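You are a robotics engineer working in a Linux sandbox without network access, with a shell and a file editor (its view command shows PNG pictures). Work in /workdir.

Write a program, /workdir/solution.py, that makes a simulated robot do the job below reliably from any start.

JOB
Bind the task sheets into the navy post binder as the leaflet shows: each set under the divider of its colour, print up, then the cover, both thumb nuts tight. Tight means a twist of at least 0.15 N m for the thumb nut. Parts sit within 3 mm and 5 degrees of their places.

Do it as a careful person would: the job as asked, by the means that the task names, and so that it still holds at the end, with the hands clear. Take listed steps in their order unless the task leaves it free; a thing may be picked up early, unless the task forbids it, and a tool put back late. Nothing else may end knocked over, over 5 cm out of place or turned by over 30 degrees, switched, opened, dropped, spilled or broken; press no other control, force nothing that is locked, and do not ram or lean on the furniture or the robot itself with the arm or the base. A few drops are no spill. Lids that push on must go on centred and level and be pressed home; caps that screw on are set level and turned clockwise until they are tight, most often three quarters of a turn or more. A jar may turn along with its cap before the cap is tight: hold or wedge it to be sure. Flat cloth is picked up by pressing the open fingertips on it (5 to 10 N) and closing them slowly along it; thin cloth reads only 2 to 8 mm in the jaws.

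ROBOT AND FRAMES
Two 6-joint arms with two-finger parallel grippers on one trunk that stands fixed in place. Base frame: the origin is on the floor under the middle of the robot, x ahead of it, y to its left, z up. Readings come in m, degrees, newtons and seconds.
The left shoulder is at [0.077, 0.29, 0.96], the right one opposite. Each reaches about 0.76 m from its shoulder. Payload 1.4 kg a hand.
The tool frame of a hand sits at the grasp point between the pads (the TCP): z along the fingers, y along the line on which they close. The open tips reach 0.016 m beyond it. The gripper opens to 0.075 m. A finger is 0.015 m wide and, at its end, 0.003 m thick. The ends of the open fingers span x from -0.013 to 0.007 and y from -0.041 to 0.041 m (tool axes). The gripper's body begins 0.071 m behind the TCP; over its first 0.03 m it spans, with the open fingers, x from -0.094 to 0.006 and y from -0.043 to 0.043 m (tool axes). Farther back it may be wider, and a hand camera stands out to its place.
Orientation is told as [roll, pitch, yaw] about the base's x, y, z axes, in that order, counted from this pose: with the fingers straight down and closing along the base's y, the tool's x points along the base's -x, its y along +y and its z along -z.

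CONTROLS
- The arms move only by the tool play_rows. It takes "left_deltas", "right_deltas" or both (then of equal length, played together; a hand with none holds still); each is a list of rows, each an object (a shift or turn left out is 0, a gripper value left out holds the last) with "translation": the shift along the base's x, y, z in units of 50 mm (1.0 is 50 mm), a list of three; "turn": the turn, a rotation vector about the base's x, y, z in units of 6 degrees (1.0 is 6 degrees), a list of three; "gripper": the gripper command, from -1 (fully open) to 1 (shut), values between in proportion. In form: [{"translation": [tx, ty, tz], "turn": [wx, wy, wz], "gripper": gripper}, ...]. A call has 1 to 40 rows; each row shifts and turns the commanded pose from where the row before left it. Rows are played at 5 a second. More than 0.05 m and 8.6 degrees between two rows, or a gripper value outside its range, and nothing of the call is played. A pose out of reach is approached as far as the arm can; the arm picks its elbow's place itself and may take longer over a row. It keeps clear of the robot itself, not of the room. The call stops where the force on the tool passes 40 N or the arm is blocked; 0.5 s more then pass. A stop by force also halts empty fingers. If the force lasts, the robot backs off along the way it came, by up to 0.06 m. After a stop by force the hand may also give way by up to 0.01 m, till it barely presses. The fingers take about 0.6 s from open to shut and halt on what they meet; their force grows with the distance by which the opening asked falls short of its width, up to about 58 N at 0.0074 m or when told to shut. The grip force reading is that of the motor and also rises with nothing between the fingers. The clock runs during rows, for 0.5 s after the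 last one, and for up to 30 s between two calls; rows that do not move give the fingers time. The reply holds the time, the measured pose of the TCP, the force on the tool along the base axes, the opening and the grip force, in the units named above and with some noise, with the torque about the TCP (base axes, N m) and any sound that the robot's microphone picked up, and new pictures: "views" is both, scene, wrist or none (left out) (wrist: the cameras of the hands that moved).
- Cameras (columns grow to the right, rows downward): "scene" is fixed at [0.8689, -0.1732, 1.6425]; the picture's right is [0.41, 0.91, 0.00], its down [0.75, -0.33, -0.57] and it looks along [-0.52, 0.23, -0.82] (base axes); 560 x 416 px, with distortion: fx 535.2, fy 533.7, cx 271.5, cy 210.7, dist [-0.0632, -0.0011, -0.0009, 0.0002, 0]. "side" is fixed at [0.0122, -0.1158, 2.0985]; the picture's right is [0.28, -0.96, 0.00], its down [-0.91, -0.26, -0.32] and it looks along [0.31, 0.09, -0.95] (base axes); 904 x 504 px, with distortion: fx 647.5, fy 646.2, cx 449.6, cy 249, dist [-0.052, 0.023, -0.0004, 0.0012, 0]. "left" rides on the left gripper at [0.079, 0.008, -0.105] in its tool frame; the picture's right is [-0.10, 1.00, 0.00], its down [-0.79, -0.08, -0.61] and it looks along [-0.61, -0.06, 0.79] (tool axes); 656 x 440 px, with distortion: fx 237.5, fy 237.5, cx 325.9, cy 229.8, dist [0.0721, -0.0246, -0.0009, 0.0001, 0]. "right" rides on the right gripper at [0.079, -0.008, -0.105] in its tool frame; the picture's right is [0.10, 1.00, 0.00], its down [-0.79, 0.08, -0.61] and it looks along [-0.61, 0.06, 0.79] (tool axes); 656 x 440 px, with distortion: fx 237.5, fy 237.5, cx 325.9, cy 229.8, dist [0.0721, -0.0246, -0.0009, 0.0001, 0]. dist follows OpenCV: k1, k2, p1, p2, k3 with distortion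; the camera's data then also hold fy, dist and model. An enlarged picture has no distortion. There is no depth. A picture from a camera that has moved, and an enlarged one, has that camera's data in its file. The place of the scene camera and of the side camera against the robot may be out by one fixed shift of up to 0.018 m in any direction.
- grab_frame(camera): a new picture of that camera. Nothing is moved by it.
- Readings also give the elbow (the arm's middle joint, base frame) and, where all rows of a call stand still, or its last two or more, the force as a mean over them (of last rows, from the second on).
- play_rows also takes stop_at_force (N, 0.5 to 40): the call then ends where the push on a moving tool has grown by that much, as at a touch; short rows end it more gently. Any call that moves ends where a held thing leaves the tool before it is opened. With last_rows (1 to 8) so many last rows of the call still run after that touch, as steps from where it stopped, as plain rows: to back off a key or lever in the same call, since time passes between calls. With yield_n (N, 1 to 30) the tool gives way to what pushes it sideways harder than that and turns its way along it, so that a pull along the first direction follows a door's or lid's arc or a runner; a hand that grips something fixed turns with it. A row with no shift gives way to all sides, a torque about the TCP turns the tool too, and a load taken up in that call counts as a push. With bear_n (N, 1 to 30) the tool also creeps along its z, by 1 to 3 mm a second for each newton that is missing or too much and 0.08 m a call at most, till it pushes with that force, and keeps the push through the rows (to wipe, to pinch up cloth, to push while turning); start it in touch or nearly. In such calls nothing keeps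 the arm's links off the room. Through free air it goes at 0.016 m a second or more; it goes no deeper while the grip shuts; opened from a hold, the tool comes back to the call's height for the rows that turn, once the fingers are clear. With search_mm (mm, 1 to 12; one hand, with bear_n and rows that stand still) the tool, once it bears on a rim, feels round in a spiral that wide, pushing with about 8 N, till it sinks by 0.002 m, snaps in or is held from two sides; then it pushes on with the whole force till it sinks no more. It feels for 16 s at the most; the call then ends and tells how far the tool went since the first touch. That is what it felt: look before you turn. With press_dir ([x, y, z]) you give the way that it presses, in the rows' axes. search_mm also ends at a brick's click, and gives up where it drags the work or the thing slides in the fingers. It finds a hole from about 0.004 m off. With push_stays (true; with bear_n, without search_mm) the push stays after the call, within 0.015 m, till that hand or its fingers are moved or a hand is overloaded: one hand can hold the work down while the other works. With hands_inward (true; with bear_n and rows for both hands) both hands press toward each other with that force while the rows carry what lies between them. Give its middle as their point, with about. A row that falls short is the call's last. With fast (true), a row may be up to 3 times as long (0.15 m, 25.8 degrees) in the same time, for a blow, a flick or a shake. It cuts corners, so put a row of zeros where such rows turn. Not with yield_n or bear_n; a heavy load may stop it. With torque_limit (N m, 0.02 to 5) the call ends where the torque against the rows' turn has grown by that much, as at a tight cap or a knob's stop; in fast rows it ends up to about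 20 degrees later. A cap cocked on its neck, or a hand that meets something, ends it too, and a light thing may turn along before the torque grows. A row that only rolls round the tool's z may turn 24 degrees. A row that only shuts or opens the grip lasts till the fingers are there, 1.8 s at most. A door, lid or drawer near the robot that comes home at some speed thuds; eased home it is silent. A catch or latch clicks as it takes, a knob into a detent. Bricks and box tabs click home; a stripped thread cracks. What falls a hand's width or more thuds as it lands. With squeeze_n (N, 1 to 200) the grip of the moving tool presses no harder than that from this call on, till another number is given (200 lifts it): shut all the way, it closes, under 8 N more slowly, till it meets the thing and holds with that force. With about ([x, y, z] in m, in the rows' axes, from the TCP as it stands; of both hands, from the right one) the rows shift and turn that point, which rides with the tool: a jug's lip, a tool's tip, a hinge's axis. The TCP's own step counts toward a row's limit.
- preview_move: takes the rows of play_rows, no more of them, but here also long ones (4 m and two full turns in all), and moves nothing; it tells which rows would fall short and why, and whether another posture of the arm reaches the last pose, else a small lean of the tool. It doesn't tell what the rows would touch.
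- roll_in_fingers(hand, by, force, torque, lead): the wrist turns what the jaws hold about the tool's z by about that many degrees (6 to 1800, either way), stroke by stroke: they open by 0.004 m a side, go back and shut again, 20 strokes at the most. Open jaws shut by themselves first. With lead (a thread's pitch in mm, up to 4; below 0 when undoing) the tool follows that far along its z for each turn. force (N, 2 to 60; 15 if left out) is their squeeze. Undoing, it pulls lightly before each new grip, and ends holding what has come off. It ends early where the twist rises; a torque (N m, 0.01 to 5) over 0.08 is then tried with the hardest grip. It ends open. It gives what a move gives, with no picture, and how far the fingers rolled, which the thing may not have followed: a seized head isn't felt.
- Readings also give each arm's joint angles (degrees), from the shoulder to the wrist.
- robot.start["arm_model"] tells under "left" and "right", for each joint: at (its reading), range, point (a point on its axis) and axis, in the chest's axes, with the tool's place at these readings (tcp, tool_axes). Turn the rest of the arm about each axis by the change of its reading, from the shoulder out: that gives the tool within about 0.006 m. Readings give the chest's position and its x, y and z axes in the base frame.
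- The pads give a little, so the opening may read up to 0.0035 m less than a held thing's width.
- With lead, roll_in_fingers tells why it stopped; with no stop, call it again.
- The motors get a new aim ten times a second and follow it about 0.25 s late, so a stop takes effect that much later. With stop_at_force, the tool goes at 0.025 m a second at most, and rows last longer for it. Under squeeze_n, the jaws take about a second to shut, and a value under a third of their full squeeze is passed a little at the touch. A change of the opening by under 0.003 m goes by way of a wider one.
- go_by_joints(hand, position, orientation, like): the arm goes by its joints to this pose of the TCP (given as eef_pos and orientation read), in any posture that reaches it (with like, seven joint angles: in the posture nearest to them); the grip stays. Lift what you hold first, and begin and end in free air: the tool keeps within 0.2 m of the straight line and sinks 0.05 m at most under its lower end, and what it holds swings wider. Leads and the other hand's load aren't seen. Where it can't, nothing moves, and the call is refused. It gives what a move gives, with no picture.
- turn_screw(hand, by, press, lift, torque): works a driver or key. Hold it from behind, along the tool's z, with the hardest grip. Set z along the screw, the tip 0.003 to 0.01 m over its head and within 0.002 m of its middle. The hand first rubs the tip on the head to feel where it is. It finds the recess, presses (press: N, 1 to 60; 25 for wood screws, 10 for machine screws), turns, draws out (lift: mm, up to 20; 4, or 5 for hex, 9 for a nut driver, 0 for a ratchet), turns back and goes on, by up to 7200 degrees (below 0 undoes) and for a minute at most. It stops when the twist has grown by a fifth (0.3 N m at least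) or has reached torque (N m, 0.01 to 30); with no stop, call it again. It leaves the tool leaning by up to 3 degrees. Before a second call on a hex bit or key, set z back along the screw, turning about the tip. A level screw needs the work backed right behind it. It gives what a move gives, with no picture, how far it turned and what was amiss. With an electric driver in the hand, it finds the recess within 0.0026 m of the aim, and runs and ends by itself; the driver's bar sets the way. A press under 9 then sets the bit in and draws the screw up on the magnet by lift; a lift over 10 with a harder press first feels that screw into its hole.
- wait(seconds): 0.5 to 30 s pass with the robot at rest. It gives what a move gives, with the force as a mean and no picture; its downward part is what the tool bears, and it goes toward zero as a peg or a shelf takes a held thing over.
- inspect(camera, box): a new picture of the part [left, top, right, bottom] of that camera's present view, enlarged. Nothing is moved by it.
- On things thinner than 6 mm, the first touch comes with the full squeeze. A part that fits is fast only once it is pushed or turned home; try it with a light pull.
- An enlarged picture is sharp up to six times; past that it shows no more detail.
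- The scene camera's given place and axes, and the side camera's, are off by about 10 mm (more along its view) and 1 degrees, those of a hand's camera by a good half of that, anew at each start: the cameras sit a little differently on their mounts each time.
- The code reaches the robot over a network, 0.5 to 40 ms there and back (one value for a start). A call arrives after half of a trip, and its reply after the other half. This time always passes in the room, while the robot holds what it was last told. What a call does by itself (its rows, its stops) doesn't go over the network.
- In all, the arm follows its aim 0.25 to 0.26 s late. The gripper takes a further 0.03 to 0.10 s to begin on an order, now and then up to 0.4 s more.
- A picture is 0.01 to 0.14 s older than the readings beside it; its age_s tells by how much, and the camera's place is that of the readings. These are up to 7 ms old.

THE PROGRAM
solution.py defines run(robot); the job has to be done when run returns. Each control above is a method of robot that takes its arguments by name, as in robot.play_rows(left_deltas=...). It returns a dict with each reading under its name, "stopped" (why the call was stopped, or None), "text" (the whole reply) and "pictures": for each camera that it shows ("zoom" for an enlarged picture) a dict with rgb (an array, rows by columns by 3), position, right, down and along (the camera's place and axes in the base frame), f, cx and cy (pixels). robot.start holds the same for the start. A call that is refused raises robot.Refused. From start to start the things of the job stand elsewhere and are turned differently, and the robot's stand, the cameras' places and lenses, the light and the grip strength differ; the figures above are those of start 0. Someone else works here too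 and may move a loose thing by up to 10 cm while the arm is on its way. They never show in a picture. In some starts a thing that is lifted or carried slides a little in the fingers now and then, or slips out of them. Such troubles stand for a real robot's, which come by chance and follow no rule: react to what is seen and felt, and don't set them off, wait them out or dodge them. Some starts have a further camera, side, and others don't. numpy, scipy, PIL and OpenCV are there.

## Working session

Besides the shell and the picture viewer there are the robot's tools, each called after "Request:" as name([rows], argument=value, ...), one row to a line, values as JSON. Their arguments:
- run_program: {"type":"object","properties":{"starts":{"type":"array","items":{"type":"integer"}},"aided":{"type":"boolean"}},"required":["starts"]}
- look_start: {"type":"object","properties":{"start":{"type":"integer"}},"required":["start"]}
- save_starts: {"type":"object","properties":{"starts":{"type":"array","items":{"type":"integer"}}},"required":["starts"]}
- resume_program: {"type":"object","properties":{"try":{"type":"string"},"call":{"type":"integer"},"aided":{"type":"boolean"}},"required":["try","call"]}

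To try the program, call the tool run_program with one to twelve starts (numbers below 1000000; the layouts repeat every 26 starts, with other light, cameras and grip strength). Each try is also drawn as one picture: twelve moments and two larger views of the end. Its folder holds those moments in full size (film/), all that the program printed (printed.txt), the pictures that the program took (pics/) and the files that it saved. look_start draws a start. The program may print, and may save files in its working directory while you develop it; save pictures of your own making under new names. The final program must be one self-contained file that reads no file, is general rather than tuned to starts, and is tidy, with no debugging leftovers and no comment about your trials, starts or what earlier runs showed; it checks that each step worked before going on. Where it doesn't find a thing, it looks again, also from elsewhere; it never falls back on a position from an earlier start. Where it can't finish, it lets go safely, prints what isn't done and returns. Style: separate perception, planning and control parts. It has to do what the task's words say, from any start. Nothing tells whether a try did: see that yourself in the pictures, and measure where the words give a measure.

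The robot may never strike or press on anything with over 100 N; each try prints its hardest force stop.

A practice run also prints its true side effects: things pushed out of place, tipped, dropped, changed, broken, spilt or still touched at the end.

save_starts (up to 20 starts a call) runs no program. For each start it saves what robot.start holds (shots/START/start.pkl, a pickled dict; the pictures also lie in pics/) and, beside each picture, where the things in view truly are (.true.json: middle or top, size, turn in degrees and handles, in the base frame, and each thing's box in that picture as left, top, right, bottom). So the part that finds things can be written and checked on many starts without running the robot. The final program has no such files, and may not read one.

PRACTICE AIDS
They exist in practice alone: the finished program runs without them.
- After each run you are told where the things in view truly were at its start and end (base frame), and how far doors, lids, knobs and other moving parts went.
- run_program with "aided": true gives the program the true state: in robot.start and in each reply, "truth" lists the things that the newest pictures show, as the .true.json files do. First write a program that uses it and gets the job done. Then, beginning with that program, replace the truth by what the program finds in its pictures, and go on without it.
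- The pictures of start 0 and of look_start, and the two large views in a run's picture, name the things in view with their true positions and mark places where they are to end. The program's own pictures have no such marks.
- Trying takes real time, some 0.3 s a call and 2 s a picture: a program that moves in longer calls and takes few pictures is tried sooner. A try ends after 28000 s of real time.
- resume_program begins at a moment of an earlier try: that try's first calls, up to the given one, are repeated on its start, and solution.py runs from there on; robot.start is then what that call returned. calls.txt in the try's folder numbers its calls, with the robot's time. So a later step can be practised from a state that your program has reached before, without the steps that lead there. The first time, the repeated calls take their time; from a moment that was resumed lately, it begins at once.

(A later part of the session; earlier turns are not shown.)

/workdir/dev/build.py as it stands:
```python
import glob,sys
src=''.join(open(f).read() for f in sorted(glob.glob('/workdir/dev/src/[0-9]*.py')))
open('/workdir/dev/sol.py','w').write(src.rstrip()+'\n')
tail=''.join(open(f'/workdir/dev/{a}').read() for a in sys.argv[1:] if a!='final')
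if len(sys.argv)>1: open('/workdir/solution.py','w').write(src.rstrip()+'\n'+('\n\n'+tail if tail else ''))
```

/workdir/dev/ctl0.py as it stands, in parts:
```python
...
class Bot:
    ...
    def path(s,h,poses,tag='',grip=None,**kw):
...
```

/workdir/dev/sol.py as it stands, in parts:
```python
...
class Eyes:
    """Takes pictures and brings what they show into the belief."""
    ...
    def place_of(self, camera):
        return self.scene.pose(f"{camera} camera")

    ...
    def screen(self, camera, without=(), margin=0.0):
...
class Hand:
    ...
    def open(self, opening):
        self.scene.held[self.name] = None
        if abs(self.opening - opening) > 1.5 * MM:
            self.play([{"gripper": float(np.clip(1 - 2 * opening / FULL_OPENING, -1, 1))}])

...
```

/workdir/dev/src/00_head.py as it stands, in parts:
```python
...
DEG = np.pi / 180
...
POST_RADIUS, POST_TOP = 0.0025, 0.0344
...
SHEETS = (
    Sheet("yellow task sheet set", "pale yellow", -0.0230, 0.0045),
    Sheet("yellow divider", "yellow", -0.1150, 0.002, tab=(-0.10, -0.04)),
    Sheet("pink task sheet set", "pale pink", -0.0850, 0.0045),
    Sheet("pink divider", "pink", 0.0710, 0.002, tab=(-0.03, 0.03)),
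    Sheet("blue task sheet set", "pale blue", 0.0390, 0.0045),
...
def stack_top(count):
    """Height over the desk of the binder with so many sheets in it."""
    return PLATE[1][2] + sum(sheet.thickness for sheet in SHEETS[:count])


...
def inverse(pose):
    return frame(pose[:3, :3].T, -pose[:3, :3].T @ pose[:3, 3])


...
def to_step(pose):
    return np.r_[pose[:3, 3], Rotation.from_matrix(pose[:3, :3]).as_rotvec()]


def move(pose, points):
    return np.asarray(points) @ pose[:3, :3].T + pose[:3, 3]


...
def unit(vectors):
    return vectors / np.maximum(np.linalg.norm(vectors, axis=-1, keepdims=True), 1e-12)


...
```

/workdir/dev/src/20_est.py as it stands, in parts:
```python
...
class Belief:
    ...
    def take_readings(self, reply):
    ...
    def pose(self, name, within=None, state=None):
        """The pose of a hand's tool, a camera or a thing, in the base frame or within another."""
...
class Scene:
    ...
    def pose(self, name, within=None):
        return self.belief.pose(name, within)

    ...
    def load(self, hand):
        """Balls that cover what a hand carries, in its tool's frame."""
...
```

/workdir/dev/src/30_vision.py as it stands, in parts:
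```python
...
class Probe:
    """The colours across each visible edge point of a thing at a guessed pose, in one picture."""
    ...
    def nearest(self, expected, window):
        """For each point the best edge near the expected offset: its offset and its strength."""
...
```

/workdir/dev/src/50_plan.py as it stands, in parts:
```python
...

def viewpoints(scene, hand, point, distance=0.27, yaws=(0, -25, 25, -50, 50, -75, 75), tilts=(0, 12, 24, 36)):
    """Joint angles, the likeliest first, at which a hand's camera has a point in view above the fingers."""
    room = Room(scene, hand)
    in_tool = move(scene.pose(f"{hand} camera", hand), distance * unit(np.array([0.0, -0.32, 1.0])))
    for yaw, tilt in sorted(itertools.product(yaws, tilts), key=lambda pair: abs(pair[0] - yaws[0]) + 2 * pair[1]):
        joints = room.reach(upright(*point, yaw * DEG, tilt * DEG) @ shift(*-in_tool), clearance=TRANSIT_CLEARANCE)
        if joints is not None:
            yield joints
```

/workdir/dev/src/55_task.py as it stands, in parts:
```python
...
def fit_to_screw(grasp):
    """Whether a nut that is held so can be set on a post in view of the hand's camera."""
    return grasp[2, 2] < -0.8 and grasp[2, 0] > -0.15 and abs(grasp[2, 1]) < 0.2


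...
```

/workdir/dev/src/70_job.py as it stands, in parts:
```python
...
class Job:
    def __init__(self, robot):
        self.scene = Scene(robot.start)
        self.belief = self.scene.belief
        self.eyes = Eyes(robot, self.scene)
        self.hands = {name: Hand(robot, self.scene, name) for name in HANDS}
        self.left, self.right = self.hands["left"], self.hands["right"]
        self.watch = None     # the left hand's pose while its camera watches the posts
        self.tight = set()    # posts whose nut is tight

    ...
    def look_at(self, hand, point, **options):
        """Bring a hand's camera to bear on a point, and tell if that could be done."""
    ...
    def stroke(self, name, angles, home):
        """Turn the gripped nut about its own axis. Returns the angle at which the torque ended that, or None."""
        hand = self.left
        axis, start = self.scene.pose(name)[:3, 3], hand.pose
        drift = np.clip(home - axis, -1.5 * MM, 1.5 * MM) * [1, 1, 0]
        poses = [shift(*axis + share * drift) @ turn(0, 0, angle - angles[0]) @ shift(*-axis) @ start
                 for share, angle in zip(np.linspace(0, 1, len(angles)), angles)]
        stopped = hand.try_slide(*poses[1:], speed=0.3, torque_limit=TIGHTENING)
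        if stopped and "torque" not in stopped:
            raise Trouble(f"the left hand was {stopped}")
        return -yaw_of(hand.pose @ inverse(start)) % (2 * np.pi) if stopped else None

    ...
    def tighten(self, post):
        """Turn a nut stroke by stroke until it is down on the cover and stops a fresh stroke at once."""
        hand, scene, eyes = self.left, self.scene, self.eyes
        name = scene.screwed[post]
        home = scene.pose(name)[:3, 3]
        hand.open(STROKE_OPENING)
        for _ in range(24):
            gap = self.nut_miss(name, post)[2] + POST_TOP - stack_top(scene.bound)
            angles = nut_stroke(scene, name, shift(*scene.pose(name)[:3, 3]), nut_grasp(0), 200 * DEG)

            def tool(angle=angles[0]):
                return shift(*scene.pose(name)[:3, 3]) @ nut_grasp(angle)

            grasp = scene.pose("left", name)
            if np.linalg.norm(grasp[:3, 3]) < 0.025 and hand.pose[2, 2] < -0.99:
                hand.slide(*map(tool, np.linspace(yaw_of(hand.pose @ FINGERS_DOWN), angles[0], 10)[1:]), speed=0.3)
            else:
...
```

```bash
cd /workdir/dev; grep -h "STOP" ../runs/0*/printed.txt | cut -c1-220 | sed 's/[0-9]\+/N/g' | sort | uniq -c | sort -rn | head
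python3 - <<'EOF'
import re
def sub(f,a,b):
    s=open(f).read(); assert s.count(a)==1,(f,a,s.count(a)); open(f,'w').write(s.replace(a,b))
sub('src/55_task.py','grasp[2, 0] > -0.15','grasp[2, 0] < 0.15')
sub('src/50_plan.py','''def viewpoints(''','''GAZE = unit(np.array([0.0, -0.32, 1.0]))     # in a hand camera's frame: clear of the fingers


def viewpoints(''')
sub('src/50_plan.py','distance * unit(np.array([0.0, -0.32, 1.0]))','distance * GAZE')
sub('src/70_job.py','''            if self.watch is not None and np.linalg.norm(move(self.watch, posts) - move(inverse(self.left.pose), posts)) < 0.005 \\
                    and np.linalg.norm(posts - self.watched) < 0.02:
                return
            if self.look_at(self.left, posts, distance=0.3):
                self.watch, self.watched = inverse(self.left.pose), posts
                self.see_binder''','''            if np.linalg.norm(move(self.eyes.place_of("left"), 0.3 * GAZE) - posts) < 0.025:
                return
            if self.look_at(self.left, posts, distance=0.3):
                self.see_binder''')
sub('src/70_job.py','''        self.watch = None     # the left hand's pose while its camera watches the posts
''','')
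sub('src/70_job.py','''            gap = self.nut_miss(name, post)[2] + POST_TOP - stack_top(scene.bound)
''','')
sub('src/70_job.py','''        if stopped and "torque" not in stopped:''','''        if stopped and "torque" not in stopped and "twist" not in stopped:''')
EOF
cat > hook.py <<'EOF'
# ---- development only ----
import sys, os, pickle, time
np.set_printoptions(linewidth=200, suppress=True, precision=2)
def fmt(T): s = to_step(T); return np.r_[s[:3] * 1e3, s[3:] / DEG].round(1)
LOG = dict(n=0, truth={}, calls=0, clock=0.0, depth=0)
_print = print
def say(*a):
    with open('log.txt', 'a') as f: _print(f"{LOG['calls']:4d} {LOG['clock']:6.1f} " + ' ' * LOG['depth'], *a, file=f)
def print(*a): _print(*a); say('PRINT', *a)
def overlay(pic, shape, pose, screen):
    im = (255 * (pic.rgb[..., ::-1] / 255.) ** (1 / 1.3)).astype(np.uint8).copy()
    p = Probe(pic, shape, pose, screen, 6)
    if p.count:
        f, s = p.nearest(np.zeros(p.count), 1.2)
        for u, ff, ss in zip(p.pixels, f, s):
            cv2.circle(im, tuple((u * 16).astype(int)), 9, (0, 255, 0) if abs(ff) < 1.2 and ss > 0.06 else (0, 0, 255), -1, cv2.LINE_AA, 4)
    return im
_fit, _measure = fit_shape, Eyes.measure
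def fit_shape(pictures, shape, guess, cov, screen, *a, **k):
    f = _fit(pictures, shape, guess, cov, screen, *a, **k); LOG['last'] = (pictures, shape, guess, cov, screen, f); LOG.setdefault('first', (guess, cov)); return f
def pack(pictures): return [dict(rgb=p.rgb.astype(np.uint8), f=p.focal[0], fy=p.focal[1], cx=p.centre[0], cy=p.centre[1], dist=p.distortion) for p in pictures]
def state_of(scene):
    return (scene.__dict__ | {'belief': None, 'filed': [s.name for s in scene.filed]}, scene.belief.__dict__ | {'arms': None})
def measure(self, hand, name, *a, **k):
    LOG.pop('first', None); before = self.scene.pose(name, hand + ' camera'); state = pickle.dumps(state_of(self.scene))
    seen = _measure(self, hand, name, *a, **k); pictures, shape, guess, cov, screen, f = LOG['last']; n = LOG['n'] = LOG['n'] + 1
    say(f'm{n} {hand} {name}: {bool(seen)} {f.share:.2f} {f.count} d', fmt(inverse(before) @ f.pose))
    os.makedirs('m', exist_ok=True)
    cv2.imwrite(f'm/{n}.jpg', np.hstack([np.pad(overlay(p, shape, f.pose, screen), ((0, 80), (0, 0), (0, 0)))[:440] for p in pictures]), [1, 85])
    if not seen or KEEP_ALL:
        pickle.dump(dict(hand=hand, name=name, pics=pack(pictures), wood=pictures[0].wood, guess=LOG['first'][0], cov=LOG['first'][1], screen=(screen.boxes, screen.centres, screen.radii), pose=f.pose, seen=seen, share=f.share, state=state), open(f'm/{n}.pkl', 'wb'))
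    return seen
Eyes.measure = measure
KEEP_ALL = False
class Spy:
    def __init__(s, robot): s.robot = robot; s.start = robot.start; s.Refused = robot.Refused; s.note(robot.start)
    def note(s, r):
        LOG['clock'] = r.get('clock', LOG['clock']); LOG['reply'] = r if 'left_eef_pos' in r else LOG.get('reply')
        for t in r.get('truth') or []: LOG['truth'].setdefault(t['name'], []).append(t)
    def __getattr__(s, k):
        def call(**a):
            r = getattr(s.robot, k)(**a); LOG['calls'] += 1; s.note(r)
            if r.get('stopped'): say('STOP', k, r['stopped'][:200])
            if r.get('sound'): say('SOUND', r['sound'])
            return r
        return call
def short(x): return getattr(x, 'name', None) or (np.round(x, 3).tolist() if isinstance(x, np.ndarray) and x.size <= 3 else '.' if isinstance(x, (np.ndarray, list)) else x)
def trace(cls, name, after=None):
    f = getattr(cls, name)
    def g(self, *a, **k):
        say('>', name, *map(short, a)); LOG['depth'] += 1
        try:
            r = f(self, *a, **k)
            if r is not None or after: say('=', short(r), after(self, *a) if after else '')
            return r
        except Trouble as t: say('!', t); raise
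        finally: LOG['depth'] -= 1
    g.__name__ = name; setattr(cls, name, g)
for _n in [n for n in vars(Job) if not n.startswith('_') and n not in 'do persist rest undone hole_miss nut_miss steer see_binder see_held_nut see_holes see_screwed_nut'.split()]: trace(Job, _n)
for _n in 'find_sorter find_binder hint'.split(): trace(Eyes, _n)
trace(Eyes, 'find_nuts', lambda e, *a: [(n, fmt(e.scene.pose(n))) for n in e.scene.nuts])
trace(Eyes, 'desk')
trace(Hand, 'shut', lambda h, *a: f'{h.name} {h.opening * 1e3:.1f}')
_hole_miss, _nut_miss = Job.hole_miss, Job.nut_miss
def hole_miss(self, sheet): m = _hole_miss(self, sheet); say('holes', (m * 1e3).round(1).tolist(), 'F', LOG['reply']['right_ft_force']); return m
def nut_miss(self, name, post): m = _nut_miss(self, name, post); say('nut', (m * 1e3).round(1), 'F', LOG['reply']['left_ft_force'], 'T', LOG['reply']['left_wrist_torque']); return m
Job.hole_miss, Job.nut_miss = hole_miss, nut_miss
def snapshot(job, name):
    os.makedirs('snap', exist_ok=True)
    if not os.path.exists('snap/start.pkl'): pickle.dump(dict(job.eyes.robot.start), open('snap/start.pkl', 'wb'))
    pickle.dump((*state_of(job.scene), job.eyes.wood, {h: x.command for h, x in job.hands.items()}, LOG['calls'], LOG['n'], {k: v for k, v in job.__dict__.items() if k not in 'scene belief eyes hands left right'.split()}), open(f"snap/{LOG['calls']}.pkl", 'wb')); say('snap', name)
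def restore(robot, folder, call):
    sc, b, wood, hands, LOG['calls'], LOG['n'], more = pickle.load(open(f'{folder}/snap/{call}.pkl', 'rb')); now = robot.start; robot.start = pickle.load(open(f'{folder}/snap/start.pkl', 'rb')); job = Job(robot)
    job.belief.__dict__.update({k: v for k, v in b.items() if k != 'arms'}); job.scene.__dict__.update({k: v for k, v in sc.items() if k != 'belief'}); job.scene.filed = [s for s in SHEETS if s.name in sc['filed']]; job.eyes.wood = wood; job.__dict__.update(more)
    for h, c in hands.items(): job.hands[h].command = c
    if 'left_eef_pos' in now: job.belief.take_readings(now)
    return job
def snapping(cls, name):
    f = getattr(cls, name)
    def g(self, *a, **k): snapshot(self, name); return f(self, *a, **k)
    g.__name__ = name; setattr(cls, name, g)
for _n in 'bind_sheet fasten tighten seat_nut finish'.split(): snapping(Job, _n)
_run = run
def run(robot):
    try: _run(Spy(robot))
    except Exception:
        import traceback; say(traceback.format_exc()); _print(traceback.format_exc()[-400:])
    _print('calls', LOG['calls'], 'clock', LOG['clock'])
EOF
python3 build.py hook.py; cd /workdir; python3 -c "import solution" ; rm -f log.txt; cat runs/017_start2/calls.txt | head -8
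```

```text
      2 STOP  stopped in row N (right hand): the force on the tool passed its limit at N N (the readings are from after the stop); the commanded pose is now the measured one
      2   STOP N play_rows stopped in row N (right hand): the held thing left the tool; the commanded pose is now the measured one
      1   STOP N roll_in_fingers the arm has no room for the strokes
      1   STOP N play_rows stopped in row N (left hand): the held thing left the tool; the commanded pose is now the measured one
      1   STOP N play_rows stopped in row N (left hand): the force on the tool passed its limit at N N (the readings are from after the stop); the commanded pose is now the measured one
1 0.1 s grab_frame
2 0.2 s inspect
3 0.5 s grab_frame
4 2.1 s grab_frame
5 2.1 s inspect
6 2.3 s grab_frame
7 7.1 s play_rows
8 7.1 s grab_frame
```

```bash
cd /workdir/dev; python3 - <<'EOF'
s=open('hook.py').read()
s=s.replace("            if r.get('stopped'): say(","            if LOG['clock'] > LIMIT: raise RuntimeError('limit')\n            if r.get('stopped'): say(").replace("KEEP_ALL = False","KEEP_ALL = False\nLIMIT = 1500")
open('hook.py','w').write(s)
EOF
echo "LIMIT = 170" > t_short.py; python3 build.py hook.py t_short.py
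```

```text
(no output)
```

Request:
run_program(starts=[27,30])

```text
start 27: the program ran to its end; ended at 170 s after 120 calls; force stops 0; side effects: binder hr set is still touched; picture: runs/018_start27/film.png
truly, at the start (base frame, m): navy post binder middle [0.464, 0.311, 0.767], turned -19.0 degrees; yellow task sheet set middle [0.47, -0.073, 0.83], turned -90.0 degrees; yellow divider middle [0.47, -0.165, 0.837], turned 90.0 degrees; pink task sheet set middle [0.47, -0.135, 0.83], turned -90.0 degrees; pink divider middle [0.47, 0.021, 0.837], turned 90.0 degrees; blue task sheet set middle [0.47, -0.011, 0.83], turned -90.0 degrees; blue divider middle [0.47, -0.103, 0.837], turned 90.0 degrees; navy binder cover middle [0.47, -0.042, 0.841], turned -90.0 degrees; thumb nut middle [0.369, 0.121, 0.757], turned -147.0 degrees; thumb nut middle [0.516, -0.236, 0.757], turned 114.0 degrees; desk sorter middle [0.47, -0.05, 0.776], turned -90.0 degrees; highlighter cap middle [0.609, -0.311, 0.759], turned 178.0 degrees; highlighter middle [0.612, -0.263, 0.759], turned 177.0 degrees
truly, at the end (base frame, m): navy post binder middle [0.457, 0.375, 0.767], turned -99.0 degrees; yellow task sheet set middle [0.457, 0.38, 0.756], turned -99.0 degrees; yellow divider middle [0.456, 0.373, 0.759], turned -99.0 degrees; pink task sheet set middle [0.458, 0.381, 0.795], turned -99.0 degrees; pink divider middle [0.47, 0.021, 0.837], turned 90.0 degrees; blue task sheet set middle [0.47, -0.011, 0.83], turned -88.0 degrees; blue divider middle [0.47, -0.103, 0.837], turned 90.0 degrees; navy binder cover middle [0.47, -0.042, 0.841], turned -88.0 degrees; thumb nut middle [0.369, 0.121, 0.757], turned -147.0 degrees; thumb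 nut middle [0.516, -0.236, 0.757], turned 114.0 degrees; binder leaflet middle [0.706, 0.219, 0.883], turned -89.0 degrees; desk sorter middle [0.47, -0.05, 0.776], turned -90.0 degrees
^^^^
  File "solution.py", line 1571, in follow
    stopped = self.play(rows[first:first + 40], **options)
  File "solution.py", line 1541, in play
    reply = self.robot.play_rows(**{f"{self.name}_deltas": rows}, **options)
  File "solution.py", line 2210, in call
    if LOG['clock'] > LIMIT: raise RuntimeError('limit')
                             ^^^^^^^^^^^^^^^^^^^^^^^^^^^
RuntimeError: limit

calls 120 clock 170.2

start 30: the program ran to its end; ended at 173 s after 119 calls; force stops 0; side effects: binder hr set is still touched; picture: runs/018_start30/film.png
truly, at the start (base frame, m): navy post binder middle [0.466, 0.132, 0.767], turned 103.0 degrees; yellow task sheet set middle [0.457, -0.191, 0.83], turned -106.0 degrees; yellow divider middle [0.465, -0.282, 0.837], turned 95.0 degrees; pink task sheet set middle [0.462, -0.253, 0.83], turned -106.0 degrees; pink divider middle [0.449, -0.097, 0.837], turned 95.0 degrees; blue task sheet set middle [0.451, -0.129, 0.83], turned -106.0 degrees; blue divider middle [0.46, -0.22, 0.837], turned 95.0 degrees; navy binder cover middle [0.454, -0.16, 0.841], turned -105.0 degrees; thumb nut middle [0.358, -0.076, 0.763], turned -72.0 degrees; thumb nut middle [0.375, -0.031, 0.758], turned 6.0 degrees; desk sorter middle [0.455, -0.168, 0.776], turned -85.0 degrees
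truly, at the end (base frame, m): navy post binder middle [0.476, 0.368, 0.767], turned -107.0 degrees; yellow task sheet set middle [0.477, 0.374, 0.756], turned -107.0 degrees; yellow divider middle [0.474, 0.366, 0.759], turned -107.0 degrees; pink task sheet set middle [0.467, 0.338, 0.809], turned -107.0 degrees; pink divider middle [0.449, -0.097, 0.837], turned 95.0 degrees; blue task sheet set middle [0.451, -0.129, 0.83], turned 175.0 degrees; blue divider middle [0.46, -0.221, 0.837], turned 95.0 degrees; navy binder cover middle [0.454, -0.16, 0.841], turned 158.0 degrees; thumb nut middle [0.358, -0.076, 0.763], turned -72.0 degrees; thumb nut middle [0.375, -0.031, 0.758], turned 6.0 degrees; binder leaflet middle [0.726, 0.109, 0.883], turned -91.0 degrees; number 7 TASK UPDATE-labelled sheet middle [0.842, 0.484, 0.752], its own corners [[0.697, 0.593, 0.751], [0.691, 0.383, 0.751], [0.988, 0.375, 0.751], [0.994, 0.585, 0.752]], 100% lying open
truly, parts that move: stapler arm turns from 0 (shut) to 9 (open) degrees: -0 at the start, -0 to -0 on the way, -0 at the end
rue)
  File "solution.py", line 1571, in follow
    stopped = self.play(rows[first:first + 40], **options)
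  File "solution.py", line 1541, in play
    reply = self.robot.play_rows(**{f"{self.name}_deltas": rows}, **options)
  File "solution.py", line 2210, in call
    if LOG['clock'] > LIMIT: raise RuntimeError('limit')
                             ^^^^^^^^^^^^^^^^^^^^^^^^^^^
RuntimeError: limit

calls 119 clock 172.7
```

```bash
cd /workdir; grep -v "holes\|> look_at\|= True $" runs/018_start30/log.txt | cut -c1-170 | head -90; du -sh runs/018_start30; df -h /workdir | tail -1
```

```text
   0    0.0  > survey
   2    0.0   m1 left left: True 0.95 241 d [-0.7  0.7  6.7 -0.  -0.   0.4]
   4    0.0   m2 right right: True 0.86 231 d [ 0.8  4.9 -3.2  0.4 -0.4 -0.2]
   4    0.0   > find left sorter
   4    0.0    > find_sorter left
   5    0.0     m3 left sorter: True 0.90 1767 d [10.6 -3.7 -1.  -1.1  0.7 -0.9]
   5    0.0   > find left binder
   5    0.0    > find_binder left
   6    0.0     m4 left binder: True 1.00 242 d [ 3.4 -1.2  0.6 -0.1 -0.1  2.3]
   7    0.0     m5 left binder: True 1.00 242 d [-2.5 -4.4  0.3  0.   0.   2.3]
   8    0.0     m6 left binder: True 0.95 507 d [-0.4 -0.4  0.8 -0.2 -0.2  0.1]
  11    6.6   m7 left binder: True 0.96 515 d [ 5.3  1.8 -1.5 -0.2 -0.6  0.3]
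  11    6.6   m8 left sorter: True 0.92 503 d [ 0.5  0.1 -0.1  0.1  0.1  0. ]
  11    6.6   > desk left <<run_path>.Picture object at 0x7f1595fcd710>
  11    6.6    = (np.float64(0.31000000000000016), np.float64(0.6400000000000005)) 
  11    6.6   > find_nuts left <<run_path>.Picture object at 0x7f1595fcd710>
  12    6.6    = None [('thumb nut 1', array([373. , -36.6, 757.1,  -7.3,  -0.6,  -0. ]))]
  15   12.0   m9 left binder: True 0.94 489 d [ 1.6  1.5 -2.6  0.4  0.1  0. ]
  15   12.0   m10 left sorter: True 0.85 107 d [ 0.4  0.3  0.4 -0.1 -0.   0.1]
  15   12.0   > desk left <<run_path>.Picture object at 0x7f1595f89c10>
  15   12.0    = (np.float64(0.31500000000000017), np.float64(0.6350000000000005)) 
  15   12.0   > find_nuts left <<run_path>.Picture object at 0x7f1595f89c10>
  15   12.0    = None [('thumb nut 1', array([371.3, -35.8, 757.1,  -7.3,  -0.6,  -0. ]))]
  17   12.0   m11 left left: True 0.96 235 d [-0.1  0.1  0.   0.1 -0.   0.1]
  19   16.1   m12 right sorter: True 0.84 2554 d [ -0.5  -2.8 -10.5  -0.3   2.4  -3.6]
  21   19.3   m13 right sorter: True 0.83 2080 d [-0.2  1.  -0.1 -0.2 -0.   0. ]
  23   19.3   m14 right right: True 0.87 234 d [-0.  -0.1 -0.   0.  -0.  -0. ]
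  23   19.3  snap bind_sheet
  23   19.3  > bind_sheet yellow task sheet set
  23   19.3   > watch_posts
  23   19.3    > turn_binder
  27   32.1     m15 left binder: True 0.94 240 d [-2.4  4.6 -2.3  0.2 -0.3 -0.4]
  29   33.7     m16 left binder: True 0.94 241 d [-1.7  1.2  0.8 -0.1  0.1  0. ]
  34   38.2     > shut 0.002 0.006500000000000001
  35   39.1      = True left 4.3
  41   55.4     m17 left binder: True 0.99 322 d [ 3.2  0.8 -0.8 -0.6  0.3 -0.9]
  44   57.0    m18 left binder: True 0.97 476 d [-2.8 -2.2  1.5 -0.1  0.5  0.3]
  44   57.0   > take_sheet yellow task sheet set
  47   61.2    m19 right sorter: True 0.80 1550 d [-0.8 -1.8  0.2 -0.1  0.4  0. ]
  47   61.2    m20 right yellow task sheet set: True 0.98 171 d [-0.1 -0.   0.6 -0.2  0.4  0. ]
  50   65.4    > shut 0.0027999999999999995 0.006
  51   66.3     = True right 3.9
  52   71.8   > watch_posts
  52   71.8   > present_sheet yellow task sheet set
  55   79.3    m21 left yellow task sheet set: True 0.98 462 d [ 2.5  2.3 -8.5  0.4 -0.3 -0.3]
  55   79.3    m22 left binder: True 0.97 372 d [ 0.   0.2 -0.1 -0.1 -0.1  0. ]
  55   79.3   > thread yellow task sheet set
  58   83.2    m23 left yellow task sheet set: True 0.98 482 d [ 0.9  1.4 -2.3 -0.1 -0.2 -0.1]
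  72   92.2    m24 left yellow task sheet set: True 1.00 418 d [ 0.2 -1.  -2.  -0.2  0.1  0.1]
  72   92.2   > release_sheet yellow task sheet set
  75   99.6   > flatten yellow task sheet set
  75   99.6    > watch_posts
  77   99.6    m25 left yellow task sheet set: True 0.93 485 d [ 0.2 -1.4  0.8 -0.6  0.5  0.2]
  77   99.6    m26 left binder: True 0.95 475 d [ 0.7  0.4 -0.3 -0.1 -0.  -0. ]
  77   99.6  snap bind_sheet
  77   99.6  > bind_sheet yellow divider
  77   99.6   > watch_posts
  77   99.6   > take_sheet yellow divider
  80  107.0    m27 right sorter: True 0.77 1119 d [-2.7 -0.5 -1.2 -0.2  0.5 -0.1]
  80  107.0    m28 right yellow divider: True 0.79 267 d [-0.1  0.1 -0.9  0.1 -0.4 -0. ]
  82  110.4    > shut 0.00030000000000000014 0.0035
  83  111.3     = True right 1.1
  84  116.7   > watch_posts
  84  116.7   > present_sheet yellow divider
  87  125.9    m29 left yellow divider: True 0.97 497 d [ 1.1  2.9 -4.1  0.5  0.3 -0.4]
  87  125.9    m30 left binder: True 0.92 367 d [ 0.   0.1 -0.3  0.1 -0.1  0. ]
  87  125.9   > thread yellow divider
  90  129.4    m31 left yellow divider: True 0.96 531 d [ 0.5  0.5 -0.4 -0.   0.2 -0. ]
 106  139.9    m32 left yellow divider: True 0.98 459 d [-0.4 -0.8 -2.  -0.1 -0.3  0.2]
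 106  139.9   > release_sheet yellow divider
 109  147.3   > flatten yellow divider
 109  147.3    > watch_posts
 111  147.3    m33 left yellow divider: True 0.92 523 d [ 0.6 -1.2  1.2 -0.3  0.5  0. ]
 111  147.3    m34 left binder: True 0.94 416 d [-0.6  0.8  0.2 -0.   0.1 -0.1]
 111  147.3  snap bind_sheet
 111  147.3  > bind_sheet pink task sheet set
 111  147.3   > watch_posts
 111  147.3   > take_sheet pink task sheet set
 114  154.5    m35 right sorter: True 0.83 994 d [-2.9 -0.2 -1.   0.2  0.5  0. ]
 114  154.5    m36 right pink task sheet set: True 1.00 177 d [-0.1  0.2  0.1 -0.1  0.1  0. ]
 116  157.7    > shut 0.0027999999999999995 0.006
 117  158.6     = True right 3.9
 118  164.0   > watch_posts
 118  164.0   > present_sheet pink task sheet set
 119  172.7  Traceback (most recent call last):
  File "solution.py", line 2253, in run
    try: _run(Spy(robot))
         ~~~~^^^^^^^^^^^^
  File "solution.py", line 2160, in run
    job.do()
28M	runs/018_start30
/dev/vda        252G  3.2G   78G   4% /
```

```bash
cd /workdir/dev; sed -i "s/def short(x): return getattr(x, 'name', None) or /def short(x): return 'pic' if isinstance(x, Picture) else getattr(x, 'name', None) or /" hook.py; python3 build.py hook.py
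```

```text
(no output)
```

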